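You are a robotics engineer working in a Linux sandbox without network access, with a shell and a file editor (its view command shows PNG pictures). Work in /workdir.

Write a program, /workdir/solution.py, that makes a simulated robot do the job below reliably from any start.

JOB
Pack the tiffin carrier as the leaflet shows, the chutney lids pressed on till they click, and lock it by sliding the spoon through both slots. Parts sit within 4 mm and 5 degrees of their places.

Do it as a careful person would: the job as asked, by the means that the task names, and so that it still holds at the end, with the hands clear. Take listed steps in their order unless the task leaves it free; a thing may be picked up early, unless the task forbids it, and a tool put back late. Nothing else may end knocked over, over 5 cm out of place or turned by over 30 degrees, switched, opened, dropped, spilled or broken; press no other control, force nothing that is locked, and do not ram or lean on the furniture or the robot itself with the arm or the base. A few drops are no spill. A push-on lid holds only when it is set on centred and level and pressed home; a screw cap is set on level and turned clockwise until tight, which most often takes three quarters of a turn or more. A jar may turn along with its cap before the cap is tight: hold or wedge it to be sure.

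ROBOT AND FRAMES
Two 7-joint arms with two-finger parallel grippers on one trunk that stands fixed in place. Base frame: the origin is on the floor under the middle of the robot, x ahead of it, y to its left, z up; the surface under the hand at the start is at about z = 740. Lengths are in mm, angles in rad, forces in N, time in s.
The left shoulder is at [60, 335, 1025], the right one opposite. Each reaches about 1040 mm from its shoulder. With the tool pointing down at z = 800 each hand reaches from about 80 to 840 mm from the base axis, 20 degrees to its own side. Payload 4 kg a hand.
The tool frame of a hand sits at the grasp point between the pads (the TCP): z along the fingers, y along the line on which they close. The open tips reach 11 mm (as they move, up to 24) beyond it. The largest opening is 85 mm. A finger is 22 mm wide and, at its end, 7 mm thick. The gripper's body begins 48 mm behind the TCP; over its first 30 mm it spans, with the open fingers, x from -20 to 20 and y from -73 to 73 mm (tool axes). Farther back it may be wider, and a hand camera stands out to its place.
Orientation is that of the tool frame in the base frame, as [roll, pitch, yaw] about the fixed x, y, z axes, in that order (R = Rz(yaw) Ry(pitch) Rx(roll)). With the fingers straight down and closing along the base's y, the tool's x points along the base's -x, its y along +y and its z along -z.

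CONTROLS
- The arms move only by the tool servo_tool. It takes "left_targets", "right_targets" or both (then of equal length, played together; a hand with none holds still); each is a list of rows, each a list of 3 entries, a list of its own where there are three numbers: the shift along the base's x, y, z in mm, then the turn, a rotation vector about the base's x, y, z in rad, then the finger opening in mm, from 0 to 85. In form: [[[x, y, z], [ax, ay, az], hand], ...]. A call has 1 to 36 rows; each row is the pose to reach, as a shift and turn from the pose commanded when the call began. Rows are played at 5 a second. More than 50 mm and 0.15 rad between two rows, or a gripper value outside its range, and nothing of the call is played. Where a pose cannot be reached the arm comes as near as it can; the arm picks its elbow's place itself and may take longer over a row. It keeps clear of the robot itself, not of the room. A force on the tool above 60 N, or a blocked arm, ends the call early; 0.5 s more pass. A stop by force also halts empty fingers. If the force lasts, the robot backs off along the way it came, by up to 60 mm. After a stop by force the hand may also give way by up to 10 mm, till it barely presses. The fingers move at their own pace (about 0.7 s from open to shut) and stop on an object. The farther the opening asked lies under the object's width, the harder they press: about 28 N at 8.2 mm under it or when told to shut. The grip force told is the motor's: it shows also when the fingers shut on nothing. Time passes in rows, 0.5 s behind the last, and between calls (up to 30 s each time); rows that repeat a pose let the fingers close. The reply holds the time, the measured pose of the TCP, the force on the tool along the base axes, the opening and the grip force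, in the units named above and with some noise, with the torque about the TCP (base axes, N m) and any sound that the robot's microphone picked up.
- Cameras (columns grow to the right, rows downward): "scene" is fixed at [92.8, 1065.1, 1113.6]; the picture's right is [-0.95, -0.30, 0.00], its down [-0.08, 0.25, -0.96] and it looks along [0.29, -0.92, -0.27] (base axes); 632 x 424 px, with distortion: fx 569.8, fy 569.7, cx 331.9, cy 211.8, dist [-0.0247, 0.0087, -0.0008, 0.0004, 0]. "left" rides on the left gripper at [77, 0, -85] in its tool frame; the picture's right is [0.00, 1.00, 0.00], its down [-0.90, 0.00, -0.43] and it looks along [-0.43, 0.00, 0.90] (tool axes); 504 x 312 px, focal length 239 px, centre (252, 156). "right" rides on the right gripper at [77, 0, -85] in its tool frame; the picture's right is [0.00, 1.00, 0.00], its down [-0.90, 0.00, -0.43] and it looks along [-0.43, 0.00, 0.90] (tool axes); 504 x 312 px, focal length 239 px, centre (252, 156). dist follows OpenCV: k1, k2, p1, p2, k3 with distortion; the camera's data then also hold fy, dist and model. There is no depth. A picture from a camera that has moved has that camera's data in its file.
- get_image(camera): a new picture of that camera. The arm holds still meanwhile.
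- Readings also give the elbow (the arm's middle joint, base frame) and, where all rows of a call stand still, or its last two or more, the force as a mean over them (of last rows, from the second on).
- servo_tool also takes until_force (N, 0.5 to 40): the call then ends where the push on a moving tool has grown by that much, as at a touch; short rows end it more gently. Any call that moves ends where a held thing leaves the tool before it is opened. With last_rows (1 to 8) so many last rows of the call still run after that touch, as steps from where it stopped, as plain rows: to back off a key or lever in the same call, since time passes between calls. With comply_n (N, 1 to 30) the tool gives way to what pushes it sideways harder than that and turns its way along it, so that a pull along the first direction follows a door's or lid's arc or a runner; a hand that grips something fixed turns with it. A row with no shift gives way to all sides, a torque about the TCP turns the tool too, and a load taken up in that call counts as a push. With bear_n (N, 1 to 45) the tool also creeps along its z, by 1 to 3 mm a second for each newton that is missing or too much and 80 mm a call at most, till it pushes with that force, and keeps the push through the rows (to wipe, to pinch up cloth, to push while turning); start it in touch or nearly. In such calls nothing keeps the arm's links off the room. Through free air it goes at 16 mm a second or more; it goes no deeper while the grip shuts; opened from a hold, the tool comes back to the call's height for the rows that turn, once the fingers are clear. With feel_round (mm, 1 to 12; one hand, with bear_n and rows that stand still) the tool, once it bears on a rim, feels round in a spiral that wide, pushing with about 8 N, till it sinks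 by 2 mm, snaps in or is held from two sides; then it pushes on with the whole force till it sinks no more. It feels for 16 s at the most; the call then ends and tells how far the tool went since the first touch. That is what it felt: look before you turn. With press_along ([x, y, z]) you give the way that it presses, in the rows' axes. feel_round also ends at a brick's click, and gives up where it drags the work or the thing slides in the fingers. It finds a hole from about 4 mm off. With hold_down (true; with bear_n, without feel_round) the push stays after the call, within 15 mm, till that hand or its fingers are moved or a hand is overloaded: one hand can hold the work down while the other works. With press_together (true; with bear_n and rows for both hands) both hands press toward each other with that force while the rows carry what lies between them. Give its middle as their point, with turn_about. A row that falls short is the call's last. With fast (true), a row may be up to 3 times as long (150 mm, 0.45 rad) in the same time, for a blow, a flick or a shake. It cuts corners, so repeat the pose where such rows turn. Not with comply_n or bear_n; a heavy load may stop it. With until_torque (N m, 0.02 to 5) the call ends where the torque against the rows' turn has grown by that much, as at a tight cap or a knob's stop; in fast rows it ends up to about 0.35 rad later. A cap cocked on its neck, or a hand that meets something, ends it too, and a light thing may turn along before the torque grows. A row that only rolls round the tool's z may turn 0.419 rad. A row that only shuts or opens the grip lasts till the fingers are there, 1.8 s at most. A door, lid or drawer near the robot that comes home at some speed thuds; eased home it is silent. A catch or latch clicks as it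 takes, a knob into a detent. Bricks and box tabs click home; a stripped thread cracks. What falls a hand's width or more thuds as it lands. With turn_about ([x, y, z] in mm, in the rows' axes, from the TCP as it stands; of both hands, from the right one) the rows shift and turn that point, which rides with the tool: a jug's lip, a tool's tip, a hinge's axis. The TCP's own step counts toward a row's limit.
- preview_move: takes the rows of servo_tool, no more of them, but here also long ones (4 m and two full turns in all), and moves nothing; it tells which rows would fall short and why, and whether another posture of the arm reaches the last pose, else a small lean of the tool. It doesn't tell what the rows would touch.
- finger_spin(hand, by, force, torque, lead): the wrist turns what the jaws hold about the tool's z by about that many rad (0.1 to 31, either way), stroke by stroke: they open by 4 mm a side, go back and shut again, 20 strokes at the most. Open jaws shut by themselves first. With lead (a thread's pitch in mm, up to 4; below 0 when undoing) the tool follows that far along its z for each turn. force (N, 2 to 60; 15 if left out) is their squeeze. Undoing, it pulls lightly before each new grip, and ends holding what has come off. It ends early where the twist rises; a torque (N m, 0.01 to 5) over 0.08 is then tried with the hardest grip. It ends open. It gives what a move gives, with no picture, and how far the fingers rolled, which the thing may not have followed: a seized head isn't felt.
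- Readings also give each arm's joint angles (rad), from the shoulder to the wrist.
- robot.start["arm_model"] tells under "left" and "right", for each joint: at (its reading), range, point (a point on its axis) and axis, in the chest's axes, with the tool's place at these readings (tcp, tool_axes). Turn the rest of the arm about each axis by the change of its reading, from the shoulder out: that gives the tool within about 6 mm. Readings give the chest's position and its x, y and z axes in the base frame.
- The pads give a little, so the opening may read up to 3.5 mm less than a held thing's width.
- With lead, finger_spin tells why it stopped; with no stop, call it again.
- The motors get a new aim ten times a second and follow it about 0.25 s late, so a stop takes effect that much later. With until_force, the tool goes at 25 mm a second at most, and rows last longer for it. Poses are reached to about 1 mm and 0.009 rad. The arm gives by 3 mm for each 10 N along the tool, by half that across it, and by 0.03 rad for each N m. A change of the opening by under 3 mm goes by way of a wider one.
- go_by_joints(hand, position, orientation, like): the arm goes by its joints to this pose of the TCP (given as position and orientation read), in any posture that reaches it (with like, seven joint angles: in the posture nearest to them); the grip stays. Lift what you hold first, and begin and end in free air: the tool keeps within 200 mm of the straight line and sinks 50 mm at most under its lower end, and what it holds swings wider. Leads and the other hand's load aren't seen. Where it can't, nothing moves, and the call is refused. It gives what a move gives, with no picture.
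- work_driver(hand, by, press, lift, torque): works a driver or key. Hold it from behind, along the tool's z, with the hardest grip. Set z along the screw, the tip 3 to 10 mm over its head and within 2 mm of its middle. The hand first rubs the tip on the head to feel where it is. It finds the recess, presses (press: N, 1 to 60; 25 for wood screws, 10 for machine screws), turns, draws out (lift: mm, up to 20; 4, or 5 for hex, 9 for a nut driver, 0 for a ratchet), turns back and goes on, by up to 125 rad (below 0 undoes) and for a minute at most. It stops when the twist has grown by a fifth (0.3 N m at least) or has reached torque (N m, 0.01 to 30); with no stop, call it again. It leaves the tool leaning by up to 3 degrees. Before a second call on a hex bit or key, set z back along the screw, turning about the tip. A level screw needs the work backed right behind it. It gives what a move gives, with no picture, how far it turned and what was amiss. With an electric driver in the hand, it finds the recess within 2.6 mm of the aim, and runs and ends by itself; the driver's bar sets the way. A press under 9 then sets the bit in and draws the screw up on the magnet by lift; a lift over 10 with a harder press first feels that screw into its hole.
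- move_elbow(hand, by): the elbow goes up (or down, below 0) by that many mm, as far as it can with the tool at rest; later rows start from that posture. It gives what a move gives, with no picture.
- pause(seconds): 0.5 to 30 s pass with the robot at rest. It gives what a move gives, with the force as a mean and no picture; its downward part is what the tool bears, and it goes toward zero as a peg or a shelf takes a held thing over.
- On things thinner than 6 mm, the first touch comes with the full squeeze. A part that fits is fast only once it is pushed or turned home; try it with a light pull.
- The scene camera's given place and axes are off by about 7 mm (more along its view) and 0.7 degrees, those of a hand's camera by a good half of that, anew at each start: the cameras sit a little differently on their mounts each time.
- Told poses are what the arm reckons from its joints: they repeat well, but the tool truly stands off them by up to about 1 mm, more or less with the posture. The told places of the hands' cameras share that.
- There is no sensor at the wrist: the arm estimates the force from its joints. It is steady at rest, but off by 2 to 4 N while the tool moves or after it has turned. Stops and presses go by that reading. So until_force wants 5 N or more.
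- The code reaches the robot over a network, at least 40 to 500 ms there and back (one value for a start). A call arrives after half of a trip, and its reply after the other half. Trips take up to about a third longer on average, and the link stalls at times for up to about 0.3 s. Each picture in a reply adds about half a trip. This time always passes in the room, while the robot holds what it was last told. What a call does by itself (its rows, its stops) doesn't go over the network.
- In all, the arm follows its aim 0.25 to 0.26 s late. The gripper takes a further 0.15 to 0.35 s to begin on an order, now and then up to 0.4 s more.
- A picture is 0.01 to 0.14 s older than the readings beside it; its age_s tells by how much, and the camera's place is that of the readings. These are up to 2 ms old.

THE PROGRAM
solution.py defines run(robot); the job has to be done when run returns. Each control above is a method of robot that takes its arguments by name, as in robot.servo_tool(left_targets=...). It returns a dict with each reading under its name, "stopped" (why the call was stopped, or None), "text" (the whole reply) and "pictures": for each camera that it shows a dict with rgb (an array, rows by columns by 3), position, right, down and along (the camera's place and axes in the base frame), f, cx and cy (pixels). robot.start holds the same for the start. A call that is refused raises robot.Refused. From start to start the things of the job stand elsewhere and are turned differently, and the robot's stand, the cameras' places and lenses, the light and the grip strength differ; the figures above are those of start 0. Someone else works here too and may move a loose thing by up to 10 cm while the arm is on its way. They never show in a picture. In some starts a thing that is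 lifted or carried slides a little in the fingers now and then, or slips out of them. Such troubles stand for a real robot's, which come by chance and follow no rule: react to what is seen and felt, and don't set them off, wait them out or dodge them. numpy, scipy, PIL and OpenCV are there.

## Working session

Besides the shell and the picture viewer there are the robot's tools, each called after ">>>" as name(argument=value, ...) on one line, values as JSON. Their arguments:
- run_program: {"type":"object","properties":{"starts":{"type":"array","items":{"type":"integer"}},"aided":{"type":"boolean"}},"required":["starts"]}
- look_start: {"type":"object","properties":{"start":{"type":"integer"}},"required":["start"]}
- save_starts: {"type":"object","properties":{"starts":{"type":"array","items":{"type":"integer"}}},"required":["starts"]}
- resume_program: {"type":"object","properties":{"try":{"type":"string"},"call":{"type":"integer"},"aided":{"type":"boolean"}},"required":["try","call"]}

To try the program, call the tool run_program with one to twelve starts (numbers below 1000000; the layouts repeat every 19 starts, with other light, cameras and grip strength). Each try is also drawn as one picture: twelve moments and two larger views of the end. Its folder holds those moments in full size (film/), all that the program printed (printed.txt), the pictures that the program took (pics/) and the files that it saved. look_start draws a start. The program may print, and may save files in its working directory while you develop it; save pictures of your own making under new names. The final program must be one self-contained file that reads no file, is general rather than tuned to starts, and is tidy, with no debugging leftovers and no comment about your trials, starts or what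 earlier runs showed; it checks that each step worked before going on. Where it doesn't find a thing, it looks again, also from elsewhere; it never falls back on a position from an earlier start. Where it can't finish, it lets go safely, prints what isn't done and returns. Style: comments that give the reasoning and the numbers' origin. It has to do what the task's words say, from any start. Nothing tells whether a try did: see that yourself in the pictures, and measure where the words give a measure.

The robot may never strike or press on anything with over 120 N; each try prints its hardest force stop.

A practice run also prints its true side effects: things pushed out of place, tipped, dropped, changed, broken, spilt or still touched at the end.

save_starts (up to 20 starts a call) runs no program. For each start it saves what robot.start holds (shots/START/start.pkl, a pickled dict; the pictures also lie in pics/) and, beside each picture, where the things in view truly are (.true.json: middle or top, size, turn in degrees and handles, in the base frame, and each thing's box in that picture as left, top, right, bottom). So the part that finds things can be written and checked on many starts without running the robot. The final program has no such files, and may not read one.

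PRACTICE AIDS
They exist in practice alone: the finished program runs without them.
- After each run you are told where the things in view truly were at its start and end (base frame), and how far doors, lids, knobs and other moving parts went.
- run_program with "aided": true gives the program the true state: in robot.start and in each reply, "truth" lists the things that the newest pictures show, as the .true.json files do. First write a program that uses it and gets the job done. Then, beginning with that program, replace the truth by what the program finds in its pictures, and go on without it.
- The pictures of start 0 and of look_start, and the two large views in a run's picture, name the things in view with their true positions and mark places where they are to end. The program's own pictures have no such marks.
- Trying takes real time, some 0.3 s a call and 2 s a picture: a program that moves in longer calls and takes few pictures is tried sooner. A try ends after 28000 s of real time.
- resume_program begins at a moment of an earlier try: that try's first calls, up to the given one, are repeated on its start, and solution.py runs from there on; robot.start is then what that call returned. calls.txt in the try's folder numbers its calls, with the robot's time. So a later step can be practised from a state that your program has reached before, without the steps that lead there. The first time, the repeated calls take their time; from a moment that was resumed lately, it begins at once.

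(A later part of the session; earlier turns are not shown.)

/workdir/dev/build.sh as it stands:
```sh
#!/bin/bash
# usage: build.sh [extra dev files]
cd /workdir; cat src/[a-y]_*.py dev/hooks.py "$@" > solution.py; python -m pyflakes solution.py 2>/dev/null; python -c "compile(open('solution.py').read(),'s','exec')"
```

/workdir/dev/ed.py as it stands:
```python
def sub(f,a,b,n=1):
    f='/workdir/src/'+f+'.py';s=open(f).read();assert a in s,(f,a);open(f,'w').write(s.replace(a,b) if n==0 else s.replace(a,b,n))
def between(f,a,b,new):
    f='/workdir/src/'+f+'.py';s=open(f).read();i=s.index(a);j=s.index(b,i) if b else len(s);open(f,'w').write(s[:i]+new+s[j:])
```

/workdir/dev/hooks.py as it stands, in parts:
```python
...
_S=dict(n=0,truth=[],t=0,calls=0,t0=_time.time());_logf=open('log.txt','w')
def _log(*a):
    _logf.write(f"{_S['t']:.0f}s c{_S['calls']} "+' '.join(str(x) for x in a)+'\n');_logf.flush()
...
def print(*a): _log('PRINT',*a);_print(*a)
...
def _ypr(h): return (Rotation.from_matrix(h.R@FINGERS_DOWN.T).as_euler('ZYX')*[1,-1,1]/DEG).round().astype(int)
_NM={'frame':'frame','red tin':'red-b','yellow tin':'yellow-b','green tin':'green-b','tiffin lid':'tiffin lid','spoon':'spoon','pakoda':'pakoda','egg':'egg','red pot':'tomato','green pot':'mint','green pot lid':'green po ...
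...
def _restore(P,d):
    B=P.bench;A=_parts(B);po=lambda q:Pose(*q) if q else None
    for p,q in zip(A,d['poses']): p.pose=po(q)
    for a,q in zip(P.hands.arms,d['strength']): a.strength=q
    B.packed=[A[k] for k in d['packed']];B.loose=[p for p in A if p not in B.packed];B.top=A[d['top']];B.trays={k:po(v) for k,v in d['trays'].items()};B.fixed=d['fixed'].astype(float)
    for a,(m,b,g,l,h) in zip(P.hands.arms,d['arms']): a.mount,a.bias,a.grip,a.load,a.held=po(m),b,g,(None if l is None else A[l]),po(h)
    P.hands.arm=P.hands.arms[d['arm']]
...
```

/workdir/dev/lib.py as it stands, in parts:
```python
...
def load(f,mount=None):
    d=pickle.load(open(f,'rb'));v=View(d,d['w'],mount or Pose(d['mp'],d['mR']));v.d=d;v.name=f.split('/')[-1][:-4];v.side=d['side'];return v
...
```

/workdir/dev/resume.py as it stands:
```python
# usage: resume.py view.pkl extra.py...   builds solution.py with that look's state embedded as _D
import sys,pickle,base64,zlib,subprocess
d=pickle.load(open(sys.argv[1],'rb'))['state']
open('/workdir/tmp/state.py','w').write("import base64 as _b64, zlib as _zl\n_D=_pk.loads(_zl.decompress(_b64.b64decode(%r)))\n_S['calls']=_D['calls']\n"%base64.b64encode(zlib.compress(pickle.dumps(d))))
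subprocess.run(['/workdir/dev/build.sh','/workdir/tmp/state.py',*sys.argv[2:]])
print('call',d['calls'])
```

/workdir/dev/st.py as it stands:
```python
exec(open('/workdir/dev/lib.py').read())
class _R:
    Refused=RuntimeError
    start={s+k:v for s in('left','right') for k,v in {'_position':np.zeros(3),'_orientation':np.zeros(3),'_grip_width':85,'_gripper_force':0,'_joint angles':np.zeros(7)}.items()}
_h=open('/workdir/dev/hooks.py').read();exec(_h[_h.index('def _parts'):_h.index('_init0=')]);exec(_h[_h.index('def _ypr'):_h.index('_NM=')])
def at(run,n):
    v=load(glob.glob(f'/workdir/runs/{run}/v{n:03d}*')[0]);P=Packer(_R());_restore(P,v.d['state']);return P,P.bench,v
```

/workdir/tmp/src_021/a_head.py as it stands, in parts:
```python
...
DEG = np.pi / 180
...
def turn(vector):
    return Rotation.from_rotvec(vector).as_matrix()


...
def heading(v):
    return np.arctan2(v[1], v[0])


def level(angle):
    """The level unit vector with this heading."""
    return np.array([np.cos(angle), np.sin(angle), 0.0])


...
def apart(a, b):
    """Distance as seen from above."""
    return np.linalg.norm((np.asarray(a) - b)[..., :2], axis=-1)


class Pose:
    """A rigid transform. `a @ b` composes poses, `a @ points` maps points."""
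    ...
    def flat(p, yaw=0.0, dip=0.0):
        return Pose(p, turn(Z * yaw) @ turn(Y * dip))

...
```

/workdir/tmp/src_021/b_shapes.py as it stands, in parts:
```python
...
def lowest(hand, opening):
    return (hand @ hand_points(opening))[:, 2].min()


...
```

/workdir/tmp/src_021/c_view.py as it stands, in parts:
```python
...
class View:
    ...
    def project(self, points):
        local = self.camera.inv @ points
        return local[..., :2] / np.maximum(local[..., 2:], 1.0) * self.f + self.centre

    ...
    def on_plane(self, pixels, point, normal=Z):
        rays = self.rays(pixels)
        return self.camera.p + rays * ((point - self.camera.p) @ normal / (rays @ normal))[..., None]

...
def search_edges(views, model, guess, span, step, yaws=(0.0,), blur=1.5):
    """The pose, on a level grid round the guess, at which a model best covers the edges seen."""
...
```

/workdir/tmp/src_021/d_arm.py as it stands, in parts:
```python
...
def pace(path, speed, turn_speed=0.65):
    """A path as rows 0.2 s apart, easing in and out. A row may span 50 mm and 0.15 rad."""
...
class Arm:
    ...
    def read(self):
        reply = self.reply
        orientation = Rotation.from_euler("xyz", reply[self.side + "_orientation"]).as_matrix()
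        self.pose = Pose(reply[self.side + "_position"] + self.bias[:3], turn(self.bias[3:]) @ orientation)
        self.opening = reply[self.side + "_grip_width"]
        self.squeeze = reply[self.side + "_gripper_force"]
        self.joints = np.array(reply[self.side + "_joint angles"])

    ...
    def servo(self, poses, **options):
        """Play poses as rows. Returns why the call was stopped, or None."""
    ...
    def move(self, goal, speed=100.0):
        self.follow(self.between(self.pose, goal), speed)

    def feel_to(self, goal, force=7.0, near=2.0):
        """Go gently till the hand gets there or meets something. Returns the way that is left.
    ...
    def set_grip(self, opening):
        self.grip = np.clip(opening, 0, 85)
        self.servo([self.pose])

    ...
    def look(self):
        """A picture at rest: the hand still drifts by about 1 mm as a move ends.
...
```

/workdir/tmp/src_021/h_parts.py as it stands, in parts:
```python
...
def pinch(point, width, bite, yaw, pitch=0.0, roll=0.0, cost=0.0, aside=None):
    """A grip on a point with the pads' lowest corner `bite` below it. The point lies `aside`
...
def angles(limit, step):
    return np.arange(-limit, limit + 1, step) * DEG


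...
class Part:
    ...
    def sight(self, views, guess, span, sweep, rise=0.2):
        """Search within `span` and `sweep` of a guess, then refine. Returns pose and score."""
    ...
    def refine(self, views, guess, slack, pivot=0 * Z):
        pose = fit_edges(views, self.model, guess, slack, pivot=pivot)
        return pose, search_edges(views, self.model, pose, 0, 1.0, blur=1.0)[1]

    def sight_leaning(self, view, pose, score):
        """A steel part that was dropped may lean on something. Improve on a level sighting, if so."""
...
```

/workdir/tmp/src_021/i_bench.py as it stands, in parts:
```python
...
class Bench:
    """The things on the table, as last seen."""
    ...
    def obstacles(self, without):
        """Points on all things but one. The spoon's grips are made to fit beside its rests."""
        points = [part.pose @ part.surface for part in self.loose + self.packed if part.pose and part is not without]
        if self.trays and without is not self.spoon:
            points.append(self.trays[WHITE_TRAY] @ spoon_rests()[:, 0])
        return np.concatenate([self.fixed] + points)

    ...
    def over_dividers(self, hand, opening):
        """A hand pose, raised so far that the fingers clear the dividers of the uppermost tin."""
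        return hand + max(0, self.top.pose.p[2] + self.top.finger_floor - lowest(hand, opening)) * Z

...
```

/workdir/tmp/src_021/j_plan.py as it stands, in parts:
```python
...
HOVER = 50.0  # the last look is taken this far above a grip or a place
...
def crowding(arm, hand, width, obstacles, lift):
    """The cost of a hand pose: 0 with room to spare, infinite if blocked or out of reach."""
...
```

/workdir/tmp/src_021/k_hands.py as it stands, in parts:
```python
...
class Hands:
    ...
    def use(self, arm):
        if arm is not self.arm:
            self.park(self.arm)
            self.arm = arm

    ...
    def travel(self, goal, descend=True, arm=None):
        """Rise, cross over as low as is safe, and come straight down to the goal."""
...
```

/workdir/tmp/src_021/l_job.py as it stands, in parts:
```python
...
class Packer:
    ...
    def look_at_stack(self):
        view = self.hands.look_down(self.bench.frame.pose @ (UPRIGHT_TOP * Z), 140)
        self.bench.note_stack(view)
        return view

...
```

```bash
cd /workdir; grep -n "look v0[23]" runs/021_start7/log.txt | sed -n 8,20p | cut -c1-60; cat src/b_shapes.py | sed -n 1,55p; cat > dev/x9.py <<'E'
def _tr(name,p):
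    t=min([t for t in _S['truth'] if _NM[name] in t['name']],key=lambda t:apart(p,t['centre']));return np.array([*t['centre'],t['yaw'],t['tilt']])
def _main(robot):
    P=Packer(robot);_restore(P,_D);H,B=P.hands,P.bench
    ins=[p for p in B.pakodas if p in B.packed]
    P.look_at_stack();ins.sort(key=lambda p:_tr('pakoda',p.pose.p)[4])
    for part,skew,aside,grip,deep in [(ins[0],0,0,19,0),(ins[0],0,3,19,5),(ins[0],15,2,19,5),(ins[0],-15,2,19,5),(ins[0],0,5,19,5),(ins[0],0,2,15,5),(ins[1],0,0,18,0),(ins[1],0,0,18,5)]:
        t=_tr('pakoda',part.pose.p);part.pose=Pose.flat([*t[:2],part.pose.p[2]],t[3]*DEG);out=heading(part.pose.p-B.top.pose.p)
        C=[(crowding(a,h,26,B.obstacles(part),150)+abs(p)*5+(a is not H.arm),a,h) for a in H.arms for s in(0,np.pi) for p in angles(22.5,7.5) for h in [B.over_dividers(pinch(part.pose.p+10*Z+aside*level(out),31,0,out+s+skew*DEG,p,aside=0).hand,31)]]
        c,arm,hand=min(C,key=lambda c:c[0])
        if c==np.inf: _log('NONE',skew,aside);continue
        H.use(arm);H.travel(hand+HOVER*Z,descend=False);arm.set_grip(31);arm.move(hand+20*Z,60)
        arm.feel_to(hand+-deep*Z);e=lowest(arm.pose,24)-B.top.pose.p[2]-6
        if deep: arm.move(arm.pose+1.5*Z,20)
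        arm.set_grip(grip);w=[arm.opening,arm.squeeze];e2=lowest(arm.pose,24)-B.top.pose.p[2]-6
        arm.servo(pace([arm.pose,arm.pose+8*Z],30));w+=[arm.opening]
        arm.servo([arm.pose]*20);w+=[arm.opening];arm.look();t1=_tr('pakoda',part.pose.p)
        arm.servo(pace([arm.pose,arm.pose+-6*Z],30));arm.set_grip(31);arm.move(arm.pose+HOVER*Z);P.look_at_stack()
        _log('TRIAL',skew,aside,grip,deep,_ypr(hand),'edge',round(e,1),round(e2,1),w,t,t1-t,_tr('pakoda',part.pose.p)-t)
E
python dev/resume.py $(ls runs/021_start7/v034*) dev/x9.py; ls runs/021_start7/v03[2-6]*
```

```text
74:265s c132 look v027_l_look_from__look [ 381.8 -218.9  870
81:285s c142 look v028_r_hover__look [ 400.2 -254.9  819.2] 
89:310s c155 look v029_r_overview__look [ 467.5  -15.2 1070.
90:314s c158 look v030_r_overview__look [ 466.9 -294.6 1069.
91:317s c161 look v031_r_overview__look [ 422.5 -145.1 1095.
93:333s c170 look v032_l_overview__look [ 467.1  155.1 1070.
94:337s c173 look v033_l_overview__look [ 467.5  465.2 1069.
95:340s c176 look v034_l_overview__look [ 422.5  305.1 1094.
96:369s c181 look v035_l_look_from__look [443.5 227.8 997.8]
104:379s c186 look v036_l_look_from__look [409.1  -8.  875.2
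111:399s c196 look v037_r_hover__look [442.7  -3.3 825.4] [-
115:411s c203 look v038_r_check_load__look [ 443.2  259.5 10
119:418s c207 look v039_r_check_load__look [445.6 258.  843.
# ---------------------------------------------------------------- the hand's shape

def tip_reach(opening):
    """How far the tips stand beyond the TCP. They swing on 57 mm links: 11 mm open, 24 shut."""
    return np.sqrt(57.0 ** 2 - (opening / 2 - 6.0) ** 2) - 32.7


@functools.lru_cache(256)
def finger_boxes(opening):
    """Both fingers as (low, high) corners in tool axes, measured with the other hand's camera."""
    half, tip = opening / 2, tip_reach(opening)
    boxes = [((-11, half, tip - 38), (11, half + 7.5, tip)),                # pad
             ((-8, half, tip - 38), (8, half + 13.5, tip - 6.5)),           # its backing
             ((-14, half, tip - 44), (14, half + 18, tip - 38))]            # its joint
    for share in (0.25, 0.5, 0.75, 1.0):                                    # the slanting links
        out = half + 30 + share * max(37 - half, 0)
        bottom = tip - 43 + (share - 0.25) * (-25 - tip)
        thick = 14 if share == 0.25 else 19.5
        boxes.append(((-thick, min(half, 25), -92), (thick, out, bottom)))
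    boxes = np.array(boxes, float)
    return np.concatenate([boxes, np.sort(boxes * [1, -1, 1], axis=1)])


BODY_BOXES = np.array([((-21, -42, -100), (21, 42, -47)),       # palm
                       ((-30, -40, -100), (30, 40, -78)),
                       ((-57, -14, -122), (-30, 14, -82)),      # plug
                       ((63, -15, -116), (100, 15, -82)),       # camera
                       ((30, -15, -128), (70, 15, -104)),       # its bracket
                       ((0, -47, -175), (78, 47, -137)),        # the wrist's sensor housing
                       ((-55, -55, -370), (55, 55, -245))], float)  # wrist joint
WRIST_RADIUS = 39.0  # from 100 mm behind the TCP


@functools.lru_cache(256)
def hand_points(opening):
    """Corners and midpoints of all the hand's boxes."""
    boxes = np.concatenate([finger_boxes(opening), BODY_BOXES])
    shares = np.array(list(itertools.product((0, 0.5, 1), repeat=3)))
    return (boxes[:, :1] + shares * (boxes[:, 1:] - boxes[:, :1])).reshape(-1, 3)


def lowest(hand, opening):
    return (hand @ hand_points(opening))[:, 2].min()


def clearance(pose, opening, points, enough=12.0):
    """The least distance between the hand and any of the points."""
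    local = pose.inv @ points
    local = local[(abs(local - [20, 0, -170]) < np.add([80, 73, 195], enough)).all(1)]
    boxes = np.concatenate([finger_boxes(opening), BODY_BOXES])[:, :, None]
    gaps = np.linalg.norm(np.maximum(np.maximum(boxes[:, 0] - local, local - boxes[:, 1]), 0), axis=2)
    wrist = np.maximum(apart(local, 0) - WRIST_RADIUS, local[:, 2] + 100)
    return min(gaps.min(initial=enough), wrist.min(initial=enough))


call 176
runs/021_start7/v032_l_overview__look.pkl
runs/021_start7/v033_l_overview__look.pkl
runs/021_start7/v034_l_overview__look.pkl
runs/021_start7/v035_l_look_from__look.pkl
runs/021_start7/v036_l_look_from__look.pkl
```

```bash
cd /workdir; python dev/resume.py $(ls runs/021_start7/v036*) dev/x9.py
```

```text
call 186
```

>>> resume_program(try="021_start7", call=186, aided=true)

```text
start 7: the program ran to its end; ended at 553 s after 103 calls; force stops 0; side effects: none; picture: runs/022_start7/film.png
truly, at the start (base frame, mm): tiffin frame middle [463.0, 228.0, 845.0], turned -90.0 degrees; red-banded tin middle [524.0, 420.0, 772.0], turned -90.0 degrees; yellow-banded tin middle [374.0, 590.0, 772.0], turned -90.0 degrees; green-banded tin middle [374.0, 420.0, 772.0], turned -90.0 degrees; fried pakoda middle [575.0, 173.0, 752.0], turned -53.0 degrees; fried pakoda middle [259.0, 278.0, 752.0], turned 140.0 degrees; fried pakoda middle [400.0, -247.0, 752.0], turned 110.0 degrees; fried pakoda middle [441.0, 0.0, 756.0], turned 123.0 degrees; fried pakoda middle [346.0, 232.0, 752.0], turned -70.0 degrees; fried pakoda middle [344.0, -304.0, 752.0], turned -84.0 degrees; hard-boiled egg middle [345.0, -142.0, 764.0], turned -90.0 degrees; hard-boiled egg middle [363.0, -65.0, 764.0], turned -116.0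 degrees; mint chutney pot middle [274.0, 23.0, 756.0], turned -136.0 degrees; tomato chutney pot middle [280.0, 197.0, 756.0], turned -165.0 degrees; tiffin lid middle [524.0, 590.0, 755.0], turned -90.0 degrees; locking spoon middle [551.0, -43.0, 757.0], turned -90.0 degrees
truly, at the end (base frame, mm): tiffin frame middle [463.0, 228.0, 845.0], turned -90.0 degrees; red-banded tin middle [463.0, 226.0, 774.0], turned -90.0 degrees; yellow-banded tin middle [374.0, 590.0, 772.0], turned -90.0 degrees; green-banded tin middle [374.0, 420.0, 772.0], turned -90.0 degrees; fried pakoda middle [575.0, 173.0, 752.0], turned -53.0 degrees; fried pakoda middle [259.0, 278.0, 752.0], turned 140.0 degrees; fried pakoda middle [485.0, 259.0, 764.0], turned 65.0 degrees; fried pakoda middle [441.0, 0.0, 756.0], turned 123.0 degrees; fried pakoda middle [346.0, 232.0, 752.0], turned -70.0 degrees; fried pakoda middle [485.0, 188.0, 764.0], turned -57.0 degrees; hard-boiled egg middle [345.0, -142.0, 764.0], turned -90.0 degrees; hard-boiled egg middle [363.0, -65.0, 764.0], turned -116.0 degrees; mint chutney pot middle [274.0, 23.0, 756.0], turned -136.0 degrees; tomato chutney pot middle [280.0, 197.0, 756.0], turned -165.0 degrees; tiffin lid middle [524.0, 590.0, 755.0], turned -90.0 degrees; locking spoon middle [551.0, -43.0, 757.0], turned -90.0 degrees
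sim 552.3 real 713 pics 11
```

```bash
cd /workdir; grep -E "TRIAL|NONE|feel_to" runs/022_start7/log.txt | cut -c1-200
```

```text
398s c196   feel_to left 0.8 [0.5 0.6 0.3] z 793.7 F [-0.1, -0.9, -0.3]
418s c210 TRIAL 0 0 19 0 [121 -22   0] edge 15.3 15.3 [18.8, 0.0, 18.8, 18.8] [484. 189. 764. -59.   0.] [ 0.  0.  0. -1.  0.] [ 0.  0.  0. -1.  0.]
430s c215   feel_to left 5.1 [0.1 0.1 5.1] z 793.5 F [0.8, 1.2, 2.2]
451s c230 TRIAL 0 3 19 5 [121 -22   0] edge 15.1 16.1 [18.8, 0.1, 18.8, 18.8] [484. 189. 764. -60.   0.] [0. 0. 0. 1. 0.] [0. 0. 0. 1. 0.]
451s c230 NONE 15 2
451s c230 NONE -15 2
451s c230 NONE 0 5
463s c235   feel_to left 5.1 [ 0.1 -0.   5.1] z 793.5 F [-1.2, -0.4, 0.1]
485s c250 TRIAL 0 2 15 5 [121 -22   0] edge 15.0 16.3 [14.8, 0.0, 14.4, 14.4] [484. 189. 764. -59.   0.] [0. 0. 0. 2. 0.] [0. 0. 0. 2. 0.]
497s c254   feel_to left 0.5 [0.5 0.  0. ] z 793.5 F [0.7, 0.0, 1.5]
518s c268 TRIAL 0 0 18 0 [-127  -22    0] edge 15.1 15.7 [18.4, 0.3, 18.0, 18.0] [484. 258. 764.  68. 108.] [ 1.  0.  0. -2.  0.] [ 1.  0.  0. -2.  0.]
530s c274   feel_to left 5.0 [-0.2  0.1  5. ] z 793.4 F [1.5, -0.1, 1.7]
552s c289 TRIAL 0 0 18 5 [-127  -22    0] edge 14.9 15.9 [18.0, 0.3, 18.0, 18.0] [485. 258. 764.  66. 108.] [ 0.  0.  0. -1.  0.] [ 0.  1.  0. -1.  0.]
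```

```bash
cd /workdir; n=$(grep -n "PLAN spoon" runs/021_start3/log.txt | tail -1 | cut -d: -f1); tail -n +$n runs/021_start3/log.txt | grep -E "WATCH|feel_to|grip|sight spoon" | head -44 | sed 's/aim \[0. 0. 0.\] //; s/feel_to left/f/' | cut -c1-185; for s in 4 5 7 9 71 76 88 89 91 92 93; do n=$(grep -n "WATCH" runs/021_start$s/log.txt | tail -1 | cut -d: -f1); echo $s $(sed -n "$((n-3)),$((n+3))p" runs/021_start$s/log.txt | grep feel_to | sed 's/.*left \([^ ]*\).*F/\1 F/') $(grep -c WATCH runs/021_start$s/log.txt) $(tail -n +$n runs/021_start$s/log.txt | grep -c "sight spoon"); done
```

```text
1859s c1081   grip 21.9 -> 21.4 0.0 F [0.7, 0.4, -0.4]
1861s c1084   sight spoon 0.52 [601.6 -44.7 759.5] yaw -90.2 tilt 0.0 moved [ 0.7 -1.5 -0. ] [ 0.  -0.  -0.1] err [ 0.6 -0.7  2.5] yaw -0.2 ttilt 0 dip 0.0
1864s c1085   f 0.5 [-0.1 -0.3 -0.4] z 777.6 F [0.1, -0.4, 1.1]
1865s c1086   grip 3.2 -> 10.9 26.9 F [0.4, 0.0, 1.6]
1890s c1104 WATCH moved 0.0 tip [ 97.1   0.9 187.3] dip -0.61 held [65.7  0.2 18.7] -30.46 ([513.0, 226.0, 845.0], -101.0, 0) ([471.0, 21.0, 927.0], -101.0, 1)
1892s c1107   f 0.4 [-0.  -0.3 -0.1] z 948.1 F [-0.1, 0.0, -1.1]
1894s c1108   f 1.1 [-0.7  0.5  0.5] z 948.7 F [0.2, 0.2, -0.2]
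1896s c1111 WATCH moved 0.0 tip [ 78.8  -1.6 190.1] dip -0.14 held [65.8  0.2 18.3] -30.69 ([513.0, 226.0, 845.0], -101.0, 0) ([474.0, 39.0, 928.0], -101.0, 0)
1897s c1112   f 0.5 [ 0.1 -0.4 -0.3] z 947.5 F [0.2, 0.6, -0.5]
1899s c1113   f 0.5 [-0.2  0.4  0.2] z 948.0 F [-0.4, -0.6, -0.2]
1901s c1116 WATCH moved 0.0 tip [ 65.8   0.4 190.4] dip 0.32 held [65.7  0.2 18.7] -30.46 ([513.0, 226.0, 845.0], -101.0, 0) ([477.0, 51.0, 928.0], -101.0, 1)
1902s c1117   f 0.2 [-0.   0.1 -0.2] z 948.0 F [-0.2, -0.1, -0.4]
1904s c1118   f 0.8 [ 0.6  0.4 -0.4] z 947.8 F [-0.9, -0.3, -1.7]
1907s c1121 WATCH moved 0.0 tip [ 43.5   1.2 189.7] dip 0.33 held [65.7  0.2 19. ] -30.34 ([513.0, 226.0, 845.0], -101.0, 0) ([482.0, 73.0, 927.0], -101.0, 0)
1908s c1122   f 0.7 [ 0.4 -0.6  0.1] z 948.6 F [0.0, 0.7, -0.4]
1910s c1123   f 1.0 [-1.  -0.   0.1] z 948.6 F [0.7, -0.8, -0.1]
1912s c1126 WATCH moved 0.0 tip [ 22.3  -1.3 189.6] dip -0.08 held [65.7  0.2 19. ] -30.34 ([513.0, 226.0, 845.0], -101.0, 0) ([485.0, 94.0, 928.0], -101.0, 0)
1913s c1127   f 0.6 [-0.   0.6 -0.2] z 948.3 F [-0.2, -0.1, -0.4]
1915s c1128   f 0.7 [ 0.5 -0.5 -0.3] z 948.2 F [0.5, 0.0, -1.1]
1917s c1131 WATCH moved 0.0 tip [ 10.6   0.3 189.4] dip 0.04 held [65.7  0.2 19. ] -30.23 ([513.0, 226.0, 845.0], -101.0, 0) ([488.0, 105.0, 928.0], -101.0, 0)
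1918s c1132   f 0.5 [-0.3  0.4 -0.1] z 948.4 F [0.4, 0.1, -0.8]
1920s c1133   f 0.5 [-0.4 -0.2 -0.1] z 948.4 F [-0.9, -0.8, 0.7]
1923s c1136 WATCH moved 0.0 tip [-14.9   0.2 189.3] dip -0.08 held [65.7  0.2 19. ] -30.23 ([513.0, 226.0, 845.0], -101.0, 0) ([493.0, 130.0, 928.0], -101.0, 0)
1924s c1137   f 0.2 [-0.1 -0.1 -0.1] z 948.4 F [0.0, 0.4, -0.5]
1926s c1138   f 0.4 [-0.   0.3 -0.3] z 948.2 F [-0.2, -0.3, -0.3]
1928s c1141 WATCH moved 0.0 tip [-40.   -0.7 188.7] dip -0.42 held [65.7  0.2 18.4] -30.46 ([513.0, 226.0, 845.0], -101.0, 0) ([498.0, 155.0, 928.0], -101.0, 0)
1929s c1142   f 1.4 [ 0.7 -0.7  1.1] z 949.0 F [0.0, 0.0, -0.8]
1932s c1143   f 1.3 [-0.5  1.2 -0.1] z 947.8 F [0.1, -0.1, 0.4]
1934s c1146 WATCH moved 0.0 tip [-65.   -0.2 189.1] dip -0.19 held [65.8  0.2 18.1] -30.69 ([513.0, 226.0, 845.0], -101.0, 0) ([502.0, 174.0, 925.0], -101.0, 1)
1935s c1147   f 0.7 [-0.6 -0.3  0. ] z 947.6 F [-0.1, 0.9, 1.7]
1937s c1148   f 1.8 [ 0.1 -1.7 -0.3] z 947.3 F [-0.6, -3.0, 2.7]
1939s c1151 WATCH moved 0.0 tip [-75.3   0.5 188.8] dip 0.44 held [65.6  0.2 19.9] -30.0 ([513.0, 226.0, 845.0], -101.0, 0) ([505.0, 184.0, 925.0], -101.0, 1)
1940s c1152   f 1.5 [ 0.4 -1.2  0.7] z 950.1 F [-1.5, -7.7, 3.7]
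1943s c1153   grip 44.0 -> 44.1 0.0 F [-0.7, -0.2, -0.4]
1956s c1162   sight spoon 0.60 [504.9 180.9 926.4] yaw -101.3 tilt 0.0 moved [ -1.6 -11.9   0.1] [ 0.  -0.   0.5] err [ 0.9 -3.1  1.4] yaw -0.3 ttilt 1 dip -0.0
1961s c1165   grip 46.0 -> 46.4 0.1 F [-1.1, 0.1, 0.0]
1964s c1166   f 0.5 [-0.5 -0.1 -0.2] z 940.7 F [0.2, -0.1, -0.2]
1965s c1167   grip 27.5 -> 32.0 19.1 F [0.5, -0.1, -0.1]
1968s c1169   f 23.7 [ -4.7 -23.2  -0.8] z 940.3 F [-1.4, -4.0, 1.3]
1969s c1170   grip 46.0 -> 45.6 0.1 F [-0.6, -0.5, 1.1]
1978s c1177   sight spoon 0.59 [505.5 181.3 926.8] yaw -102.1 tilt 0.0 moved [ -3.6 -23.6   0.1] [ 0.  -0.  -0.6] err [ 0.5 -2.7  1.8] yaw -0.1 ttilt 1 dip -0.0
1982s c1180   grip 46.0 -> 46.4 0.0 F [-0.1, -0.4, 0.0]
1985s c1181   f 0.0 [-0.  0.  0.] z 940.9 F [-0.2, 0.0, 0.7]
1987s c1182   grip 27.5 -> 32.0 19.1 F [-0.3, 0.3, 0.9]
4 0.8 F [1.9, 0.1, 2.0] 0.9 F [1.9, 0.9, 1.9] 0.9 F [0.2, -2.2, 3.8] 10 2
5 0.7 F [1.5, -1.2, 0.4] 1.1 F [0.2, -1.7, -1.3] 0.6 F [0.2, -1.0, -0.7] 10 2
7 0.4 F [-0.1, -1.5, -0.7] 0.5 F [0.8, 0.0, 1.2] 0.4 F [0.3, -0.6, -1.1] 14 2
9 0.3 F [0.0, 0.1, -1.7] 0.7 F [1.0, -0.1, -0.8] 0.5 F [0.1, 1.3, 2.2] 10 2
71 0.7 F [-0.5, -2.2, -0.9] 1.2 F [0.3, -0.3, 0.0] 0.9 F [-1.1, 0.6, -2.4] 24 2
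76 0.3 F [0.6, -0.2, 0.8] 0.6 F [0.4, 0.0, -1.4] 0.5 F [0.2, -0.3, -0.3] 10 2
88 0.2 F [0.6, -0.1, -1.2] 0.3 F [0.6, -0.5, -0.4] 0.6 F [1.0, 1.0, 0.0] 10 2
89 0.5 F [0.3, 0.2, -0.4] 0.9 F [-1.0, 0.8, -2.3] 0.3 F [-1.0, 1.2, 3.1] 10 2
91 1.0 F [-0.8, -0.2, -2.0] 0.8 F [0.5, -1.5, -1.7] 0.5 F [-0.3, -0.6, -4.1] 14 2
92 0.4 F [-1.0, 0.2, 0.0] 0.8 F [0.8, -0.2, -0.5] 0.8 F [-0.6, 1.3, -0.1] 10 2
93 0.4 F [-0.4, 1.0, 0.1] 0.3 F [-1.8, 0.7, -1.0] 0.6 F [1.2, -0.1, -0.8] 10 2
```

```bash
cd /workdir; n=$(grep -n "yellow tin slipped" runs/021_start4/log.txt | head -1 | cut -d: -f1); m=$(grep -n "REL yellow" runs/021_start4/log.txt | head -1 | cut -d: -f1); sed -n "$n,${m}p" runs/021_start4/log.txt | grep -E "yellow|feel_to|grip|PRINT" | grep -v "overview" | sed 's/feel_to left/f/; s/tilt 0.0 //; s/real.*//' | cut -c1-150 | head -70
```

```text
1695s c802 PRINT the yellow tin slipped out of the fingers
1765s c836   sight yellow tin 0.29 [349.8 454.4 744. ] yaw -118.3 moved [7.6 3.9 0. ] [-0.  -0.   0.1] err [  1.8   6.4 -24. ] yaw -8.3 ttilt 26 dip -
1765s c836 INSPECTED yellow tin err [ 0.2  1.3 -9. ] yaw -4.0 ttilt 26 dip -14.1
1765s c836 PLAN yellow tin left direct 0.1 [0 0 0] goal [425.2 112.7 798. ] [  0.  -66.   52.2] room 12.0 0.0s 
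1775s c839   grip 21.0 -> 21.6 0.0 F [0.6, -2.1, -2.5]
1778s c842   sight yellow tin 0.26 [346.9 443.  759.8] yaw -113.1 tilt 14.3 moved [ 0.5  0.4 -0.1] [ 0.  -0.   0.9] err [ 0.6  1.7 -9.1] yaw -3.1 ttil
1781s c843   f 0.6 [ 0.2  0.5 -0.4] z 807.3 F [0.0, 0.0, -0.4]
1782s c844   grip -3.5 -> 3.6 38.6 F [0.6, 0.3, 4.6]
1786s c847   held yellow tin 0.14 moved [-0.7 -0.2 -7.2] err [  0.6  -2.2 -15.3] yaw -6.5 ttilt 25 dip -14.9
1792s c851   held yellow tin 0.18 moved [-0.9  0.2  5. ] err [-0.7  2.5 -9.2] yaw -5.5 ttilt 11 dip -1.5
1797s c854   held yellow tin 0.14 moved [ 0.2 -1.2  1.4] err [-0.3  2.2 -8.6] yaw -5.3 ttilt 10 dip -1.1
1802s c858   held yellow tin 0.14 moved [-0.  -0.4  0.5] err [ 0.3  2.4 -8. ] yaw -5.9 ttilt 9 dip -0.5
1805s c859   f 0.7 [ 0.3  0.5 -0.3] z 971.3 F [-0.7, 4.5, -0.8]
1813s c864   f 94.4 [ 3.4  0.3 94.4] z 942.0 F [0.6, 0.8, -1.3]
1815s c867   held yellow tin 0.14 moved [ -0.1  -0.3 -13.9] err [  0.6   1.1 -21.8] yaw -5.8 ttilt 6 dip 0.1
1821s c871   f 82.3 [ 2.3  0.8 82.3] z 943.7 F [1.0, 1.4, -1.2]
1824s c874   held yellow tin 0.15 moved [0.  0.2 0.9] err [ -0.4   0.8 -20.8] yaw -5.5 ttilt 5 dip -0.1
1828s c877   f 76.1 [ 0.4 -0.2 76.1] z 936.7 F [1.4, 0.3, -0.9]
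1831s c880   held yellow tin 0.15 moved [-0.5  0.9  1.5] err [ -0.3   2.  -18.8] yaw -4.8 ttilt 5 dip 0.9
1837s c884   f 74.3 [ 0.  -1.  74.3] z 932.9 F [-1.8, -0.3, -0.6]
1840s c887   held yellow tin 0.14 moved [-0.1 -0.1  1.2] err [ -1.    1.5 -18.3] yaw -5.5 ttilt 5 dip -0.9
1846s c889   f 0.6 [ 0.2 -0.3  0.5] z 857.7 F [2.7, 1.1, -0.7]
1847s c891   held yellow tin 0.13 moved [-0.6 -0.7 -2.5] err [ -0.8   0.9 -20.8] yaw -6.1 ttilt 4 dip 0.1
1847s c891 PRINT the yellow tin is not down on its seat
1860s c896   f 0.7 [-0.2 -0.1 -0.6] z 819.9 F [-0.8, 0.4, -1.3]
1861s c897   grip 13.1 -> 12.8 0.0 F [-1.3, -0.1, 0.4]
1932s c930   sight yellow tin 0.34 [350.1 462.5 744.1] yaw -111.3 moved [3.5 1.5 0.1] [-0.  -0.   1.9] err [  1.1   4.5 -19.9] yaw -4.3 ttilt 22 dip -
1932s c930 INSPECTED yellow tin err [ 0.2 -0.6 -2.5] yaw -0.7 ttilt 22 dip -13.0
1932s c930 PLAN yellow tin left direct 0.1 [0 0 0] goal [424.9 110.6 798. ] [  0.  -66.   52.2] room 12.0 0.0s 
1942s c933   grip 21.0 -> 20.8 0.0 F [1.9, 1.2, -0.5]
1944s c936   sight yellow tin 0.30 [350.5 451.2 762.2] yaw -107.5 tilt 13.3 moved [ 2.1  0.1 -0. ] [ 0.  -0.   0.2] err [ 2.3 -0.4 -2.6] yaw -0.5 ttil
1948s c937   f 1.2 [-0.3  1.1 -0.1] z 810.2 F [1.7, -0.3, 0.1]
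1949s c938   grip -3.5 -> 4.0 39.7 F [2.0, -1.9, 2.3]
1952s c941   held yellow tin 0.21 moved [  0.8   0.2 -10.2] err [  1.2  -1.4 -12.2] yaw -1.8 ttilt 21 dip -13.2
1959s c945   held yellow tin 0.20 moved [ 0.  -0.7  1.3] err [  0.5   1.6 -10.4] yaw -2.0 ttilt 8 dip -0.9
1963s c948   held yellow tin 0.22 moved [-0.2 -0.9  1.7] err [ 0.3  1.4 -9.6] yaw -0.9 ttilt 7 dip -0.9
1968s c952   held yellow tin 0.22 moved [-0.1  0.1  0.3] err [-0.   1.6 -8.9] yaw -1.3 ttilt 6 dip -0.1
1971s c953   f 1.2 [-0.1  1.1 -0.5] z 977.7 F [-1.1, 3.4, -0.9]
1974s c955   f 109.5 [ -0.2  -0.  109.5] z 963.7 F [-0.1, 0.9, -1.0]
1977s c958   held yellow tin 0.21 moved [-0.1  0.2 -0.3] err [ 0.7  1.9 -9. ] yaw -0.6 ttilt 6 dip 0.3
1982s c961   f 109.8 [ -0.2  -0.2 109.8] z 964.2 F [-1.0, 1.2, -3.6]
1984s c964   held yellow tin 0.21 moved [-0.2  0.2  0.3] err [ 0.1  1.1 -8.8] yaw -1.2 ttilt 7 dip 0.1
1989s c967   f 109.9 [  0.   -1.4 109.8] z 963.9 F [-0.9, 0.0, 0.6]
1991s c970   held yellow tin 0.21 moved [ 0.  -0.2  0.2] err [ 0.1  1.2 -9. ] yaw -0.6 ttilt 7 dip -0.0
1996s c973   f 110.0 [ -0.1  -0.5 110. ] z 963.8 F [0.4, 0.8, 0.9]
1998s c976   held yellow tin 0.20 moved [-0.1  0.2  0.2] err [-0.2  2.2 -8.7] yaw -0.1 ttilt 7 dip 0.2
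2003s c979   f 109.4 [  0.6  -0.3 109.4] z 962.9 F [1.3, 1.1, -0.6]
2003s c979 PRINT the yellow tin caught 109 mm above its seat
2014s c984   f 0.3 [ 0.  -0.   0.3] z 817.8 F [0.2, 1.3, -2.0]
2015s c985   grip 14.0 -> 14.1 0.0 F [-0.3, 1.1, -1.4]
2082s c1016   sight yellow tin 0.34 [348.8 463.7 744.1] yaw -110.9 moved [3.3 1.3 0.1] [-0.  -0.   2.3] err [  0.8   4.7 -19.9] yaw -4.9 ttilt 21 dip 
2082s c1016 INSPECTED yellow tin err [-0.4 -0.5 -2.7] yaw -1.3 ttilt 21 dip -12.8
2082s c1016 PLAN yellow tin left direct 0.1 [0 0 0] goal [424.  107.9 798. ] [  0.  -66.   52.2] room 12.0 0.0s 
2097s c1022   grip 21.0 -> 20.8 0.1 F [-2.0, 1.2, 0.5]
2099s c1025   sight yellow tin 0.30 [348.9 452.4 762. ] yaw -107.6 tilt 13.1 moved [ 1.9  0.1 -0. ] [-0.  -0.  -0.3] err [ 1.6 -0.3 -2.7] yaw -1.6 tti
2103s c1026   f 0.7 [-0.6 -0.2 -0.4] z 809.5 F [0.0, 1.3, -0.8]
2104s c1027   grip -3.5 -> 4.0 39.7 F [-0.4, 1.2, 0.5]
2107s c1030   held yellow tin 0.18 moved [  0.5  -0.3 -11. ] err [  1.8  -0.2 -13.9] yaw -1.4 ttilt 21 dip -12.6
2115s c1035   held yellow tin 0.19 moved [-0.4 -0.3  6.8] err [ 0.3  2.3 -6.4] yaw -2.2 ttilt 8 dip -0.4
2120s c1038   held yellow tin 0.18 moved [-0.3  0.1  0.3] err [-0.4  2.1 -6.9] yaw -2.1 ttilt 8 dip 0.2
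2124s c1042   held yellow tin 0.18 moved [-0.3  0.2  0.2] err [ 0.   2.3 -5.9] yaw -2.2 ttilt 8 dip -0.0
2128s c1043   f 0.9 [-0.6  0.3 -0.6] z 972.8 F [-2.5, 2.6, 0.6]
2131s c1045   f 112.7 [ -0.1   1.1 112.7] z 962.1 F [-2.8, 1.7, 0.3]
2134s c1048   held yellow tin 0.18 moved [-0.2  0.3 -0.3] err [ 0.2  2.6 -6. ] yaw -2.0 ttilt 8 dip 0.5
2138s c1051   f 112.4 [  0.    0.5 112.4] z 961.8 F [0.8, 0.7, -1.7]
2141s c1054   held yellow tin 0.17 moved [-0.2  0.3  0.1] err [ 0.2  2.7 -6. ] yaw -2.5 ttilt 8 dip 0.2
2145s c1057   f 111.9 [ -0.   -1.5 111.9] z 961.1 F [-1.7, -1.3, -0.1]
2148s c1060   held yellow tin 0.17 moved [-0.2 -0.1  0.5] err [-0.1  2.8 -5.7] yaw -1.8 ttilt 8 dip -0.3
2158s c1067   f 94.0 [ 1.1  0.5 94. ] z 942.4 F [2.7, -1.6, 0.4]
2161s c1070   held yellow tin 0.13 moved [  0.1   0.3 -12.5] err [ -0.4   3.3 -17.9] yaw -2.0 ttilt 5 dip 0.1
```

```bash
cd /workdir; grep -hE "INSPECTED .*(tin|tiffin lid) err.*ttilt ([3-9]|[0-9][0-9])" -B3 runs/0[12]*/log.txt -H | grep -E "look v|INSPECTED" | sed 's/log.txt.//; s/runs.//' | cut -c1-110; sed -n 15,90p src/f_steel.py; grep -n "def nudged" -A6 src/a_head.py
```

```text
011_start16/214s c93 look v022_r_overview__look [ 397.4 -170.5 1095.1] [180   0   0] w 85.3 q3 -0.3
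011_start16/250s c98 look v023_r_look_at__look [499.5 252.3 972.8] [-150  -26    0] w 85.3 q3 -0.3
011_start16/250s c98 INSPECTED red tin err [-0.2 -0.6 -5.9] yaw -0.1 ttilt 6 dip 0.0
011_start16/324s c137 look v030_r_overview__look [ 422.6 -144.8 1095.4] [180   0   0] w 85.3 q3 -0.3
011_start16/352s c142 look v031_r_look_at__look [494.8 253.6 972. ] [-150  -26    0] w 85.3 q3 -0.3
011_start16/352s c142 INSPECTED red tin err [-0.3  0.8 -5.9] yaw -0.4 ttilt 5 dip -0.0
019_start8/205s c96 look v022_r_overview__look [ 422.7 -145.8 1095. ] [180   0   0] w 85.2 q3 -0.4
019_start8/243s c102 look v023_l_look_from__look [618.9 259.3 972.3] [-150  -26    0] w 85.2 q3 0.2
019_start8/243s c102 INSPECTED red tin err [ 1.1  2.2 -2.5] yaw -0.0 ttilt 7 dip 0.8
021_start4/1737s c831 look v127_r_overview__look [ 423.1 -145.1 1095.7] [-180    0    0] w 84.8 q3 -0.3
021_start4/1765s c836 look v128_r_look_from__look [329.3 407.7 973.6] [-154  -25  -11] w 84.8 q3 -0.3
021_start4/1765s c836 INSPECTED yellow tin err [ 0.2  1.3 -9. ] yaw -4.0 ttilt 26 dip -14.1
021_start4/1901s c925 look v144_r_overview__look [ 372.8 -194.5 1094.6] [180   0   0] w 84.8 q3 -0.0
021_start4/1932s c930 look v145_r_look_from__look [339.3 410.6 971.9] [-140  -27  -11] w 84.8 q3 -0.2
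021_start4/1932s c930 INSPECTED yellow tin err [ 0.2 -0.6 -2.5] yaw -0.7 ttilt 22 dip -13.0
021_start4/2052s c1011 look v160_r_overview__look [ 397.6 -169.7 1094.6] [180   0   0] w 84.8 q3 0.1
021_start4/2082s c1016 look v161_r_look_from__look [337.8 413.  974.1] [-140  -28  -11] w 84.8 q3 -0.1
021_start4/2082s c1016 INSPECTED yellow tin err [-0.4 -0.5 -2.7] yaw -1.3 ttilt 21 dip -12.8
021_start4/2222s c1107 look v177_r_overview__look [ 423.2 -145.1 1095.1] [-180    0    0] w 84.8 q3 -0.3
021_start4/2247s c1112 look v178_r_look_from__look [334.  405.5 971.7] [-140  -28  -11] w 84.8 q3 -0.4
021_start4/2247s c1112 INSPECTED yellow tin err [-0.6  1.2 -2.9] yaw -0.6 ttilt 3 dip -0.0
DIVIDERS = {  # end points, from above
    "red": [(level(k * 60 * DEG) * 3, level(k * 60 * DEG) * 65) for k in range(6)],
    "yellow": [(-65 * Y, 65 * Y)] + [(-57 * X + y * Y, 57 * X + y * Y) for y in (-32.5, 32.5)],
    "green": [],
}


def lug_edges(z):
    return mirrored([line((69, 15, z), (80, 15, z), 1.5), line((68, 20, z), (80, 20, z), 1.5),
                     line((80, 15, z), (80, 20, z), 1.5)], X, Y)


def fittings_model(colour):
    """The dividers or rings inside a tin, by which the three tins differ."""
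    inside = [line(a, b, 5) + DIVIDER_TOP * Z + side * np.cross(Z, unit(b - a))
              for a, b in DIVIDERS[colour] for side in (-0.8, 0.8)]
    inside = np.concatenate(inside or [ring(radius, 13.5, 4) + x * X for x in (-32, 32) for radius in (24.5, 27.5)])

    def model(eye):
        points = inside[:, 0]
        at_rim = points + (eye - points) * ((TIN_HEIGHT - points[:, 2:]) / (eye[2] - points[:, 2:]))
        return inside[apart(at_rim, 0) < TIN_RADIUS - 4]
    return model


def tin_model(colour):
    fittings = fittings_model(colour)
    outside = [ring(RIM_RADIUS + 0.7, RIM_Z, 5), ring(RIM_RADIUS - 0.8, RIM_Z, 5), lug_edges(LUG_TOP)]
    return lambda eye: np.concatenate(outside + [fittings(eye)])


def cover_model(eye):
    return np.concatenate([ring(TIN_RADIUS, COVER_TOP), ring(KNOB_RADIUS, KNOB_TOP), lug_edges(COVER_TOP)])


def upright_edges(eye, bottom):
    """Outline and slot of the face that each upright turns to the camera."""
    edges = []
    for side in (-1, 1):
        x = side * (UPRIGHT_IN if side * eye[0] < UPRIGHT_IN else UPRIGHT_OUT)
        low, high = SLOT_Z - SLOT_HALF_HEIGHT, SLOT_Z + SLOT_HALF_HEIGHT
        edges += [line((x, UPRIGHT_HALF, bottom), (x, UPRIGHT_HALF, 196), 3),
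                  line((x, UPRIGHT_HALF, 197), (x, 4, UPRIGHT_TOP)),
                  line((x, SLOT_HALF_WIDTH, low), (x, SLOT_HALF_WIDTH, high))]
        edges += [line((x, 0, z), (x, y, z)) for y, z in ((4, UPRIGHT_TOP), (7, low), (7, high))]
    return mirrored(edges, Y)


def frame_model(eye):
    base = ring(FRAME_RADIUS, FRAME_FLOOR)
    return np.concatenate([base[abs(base[:, 0, 1]) > UPRIGHT_HALF], upright_edges(eye, 12)])


def closed_carrier_model(cover):
    """What shows from the side above the tins; `cover` is the lid's pose in the frame."""
    knob = silhouette(np.concatenate([ring(KNOB_RADIUS, z, 1.5)[:, 0] for z in (COVER_TOP + 2, KNOB_TOP)]))
    return lambda eye: np.concatenate([upright_edges(eye, 172), cover @ knob(cover.inv @ eye),
                                       cover @ ring(TIN_RADIUS, COVER_TOP, 8)])


def bowl_rim():
    """The outline of the spoon's bowl, round its own middle."""
    rim = ring(20, 0, 1.5) * [BOWL_LENGTH / 40, BOWL_WIDTH / 40, 1]
    return rim[rim[:, 0, 0] > -20]


def spoon_model(eye):
    """The spoon's outline; its origin is the middle of its bar's thickness, x points to the bowl."""
    shoulder, corner = (SPOON_TIP + 8, BAR_HALF_WIDTH, 0), (SPOON_TIP, 3, 0)
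    bar = mirrored([line(shoulder, (BOWL_X - BOWL_LENGTH / 2, BAR_HALF_WIDTH, 0), 5), line(corner, shoulder),
                    line(SPOON_TIP * X, corner, 1)], Y)
    # The outline follows the bar's lower edge on the camera's side, else its upper edge.
    bar[..., 2] = np.where(bar[..., 1] * (eye[1] - bar[..., 1]) > 0, -BAR_HALF_HEIGHT, BAR_HALF_HEIGHT)
    return np.concatenate([bar, bowl_rim() + BOWL_X * X])


87:    def nudged(self, step, pivot=0 * Z):
88-        """Shifted by step[:3] and turned by step[3:] about a pivot, all in its own axes."""
89-        R = turn(step[3:])
90-        return self @ Pose(step[:3] + pivot - R @ pivot, R)
91-
92-    @property
93-    def inv(self):
```

```bash
cd /workdir; cat > tmp/e.py <<'E'
exec(open('dev/ed.py').read())
between('h_parts','    def sight_leaning','    def colouring','''    def sight_leaning(self, view, pose, score):
        """A steel part that was dropped may lean on something. Improve on a level sighting, if so."""
        def leant(lean):
            """With its lowest point on the floor, and its top where the level sighting shows it."""
            R = turn(lean) @ pose.R
            rise = -((self.surface - self.top * Z) @ R[2]).min()
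            top = view.on_plane(view.project(pose @ (self.top * Z)), pose.p + rise * Z)
            return search_edges([view], self.model, Pose(top - self.top * R[:, 2], R), 8, 2, angles(10, 2.5))

        guesses = sorted((leant(lean * level(angle)) for lean in (0.1, 0.25, 0.4) for angle in angles(180, 30)[1:]),
                         key=score_of)[-4:]
        for _ in range(2):
            guesses = [self.refine([view], guess, [3, 3, 8, 0.15, 0.15, 0.03], self.top * Z) for guess, _ in guesses]
        leaning, better = max(guesses, key=score_of)
        if better > score + 0.03 and leaning.tilt > 3 * DEG and leaning.p[2] > pose.p[2] + 1:
            return leaning, better
        return pose, score

''')
E
python tmp/e.py; cat > dev/t81.py <<'E'
exec(open('/workdir/dev/st.py').read())
import re
B=Bench();N={p.name:p for p in B.loose};NM={'red tin':'red-b','yellow tin':'yellow-b','green tin':'green-b','tiffin lid':'tiffin lid'};n=0;T=0
for d in sorted(glob.glob('runs/021*'))+sorted(glob.glob('runs/018*'))+['runs/011_start16','runs/019_start8']:
    L=open(d+'/log.txt').read().split('\n')
    for k,l in enumerate(L):
        m=re.search(r'INSPECTED (\w+ tin|tiffin lid)',l)
        if not m: continue
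        s=re.search(r'\[(.*?)\] yaw (\S+)',L[k-1]);v=load(glob.glob(d+'/'+re.search(r'v\d+',L[k-2])[0]+'*')[0]);p=N[m[1]]
        pose,sc=p.sight([v],Pose.flat(np.array(s[1].split(),float),float(s[2])*DEG),2,0.);t0=time.time();q,b=p.sight_leaning(v,pose,sc);T+=time.time()-t0;n+=1
        t=[t for t in v.d['truth'] or [] if NM[p.name] in t['name']]
        if q is not pose or (t and t[0]['tilt']>1): print(d[5:],v.name[:4],p.name,f'{sc:.2f} {b:.2f} tilt {q.tilt/DEG:.1f}',t and (t[0]['tilt'],q@(28*Z)-t[0]['centre'],round(q.yaw/DEG-t[0]['yaw'],1)))
print(n,T/n)
E
python dev/t81.py
```

```text
021_start4 v128 yellow tin 0.29 0.62 tilt 25.4 (26, array([ 0.22,  1.21, -1.05]), np.float64(0.4))
021_start4 v145 yellow tin 0.35 0.60 tilt 21.0 (22, array([ 0.56,  0.42, -0.09]), np.float64(0.1))
021_start4 v161 yellow tin 0.35 0.61 tilt 21.0 (21, array([-0.02,  0.33,  0.06]), np.float64(-0.4))
021_start4 v178 yellow tin 0.61 0.65 tilt 3.3 (3, array([ 0.17,  0.67, -0.02]), np.float64(-0.6))
011_start16 v023 red tin 0.57 0.61 tilt 5.7 (6, array([ 0.69, -0.17,  0.03]), np.float64(0.1))
011_start16 v031 red tin 0.59 0.64 tilt 5.8 (5, array([ 0.7 , -0.18,  0.02]), np.float64(-0.4))
019_start8 v023 red tin 0.45 0.52 tilt 10.2 (7, array([ 1.11,  1.97, -1.47]), np.float64(0.0))
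113 0.8252740433785768
```

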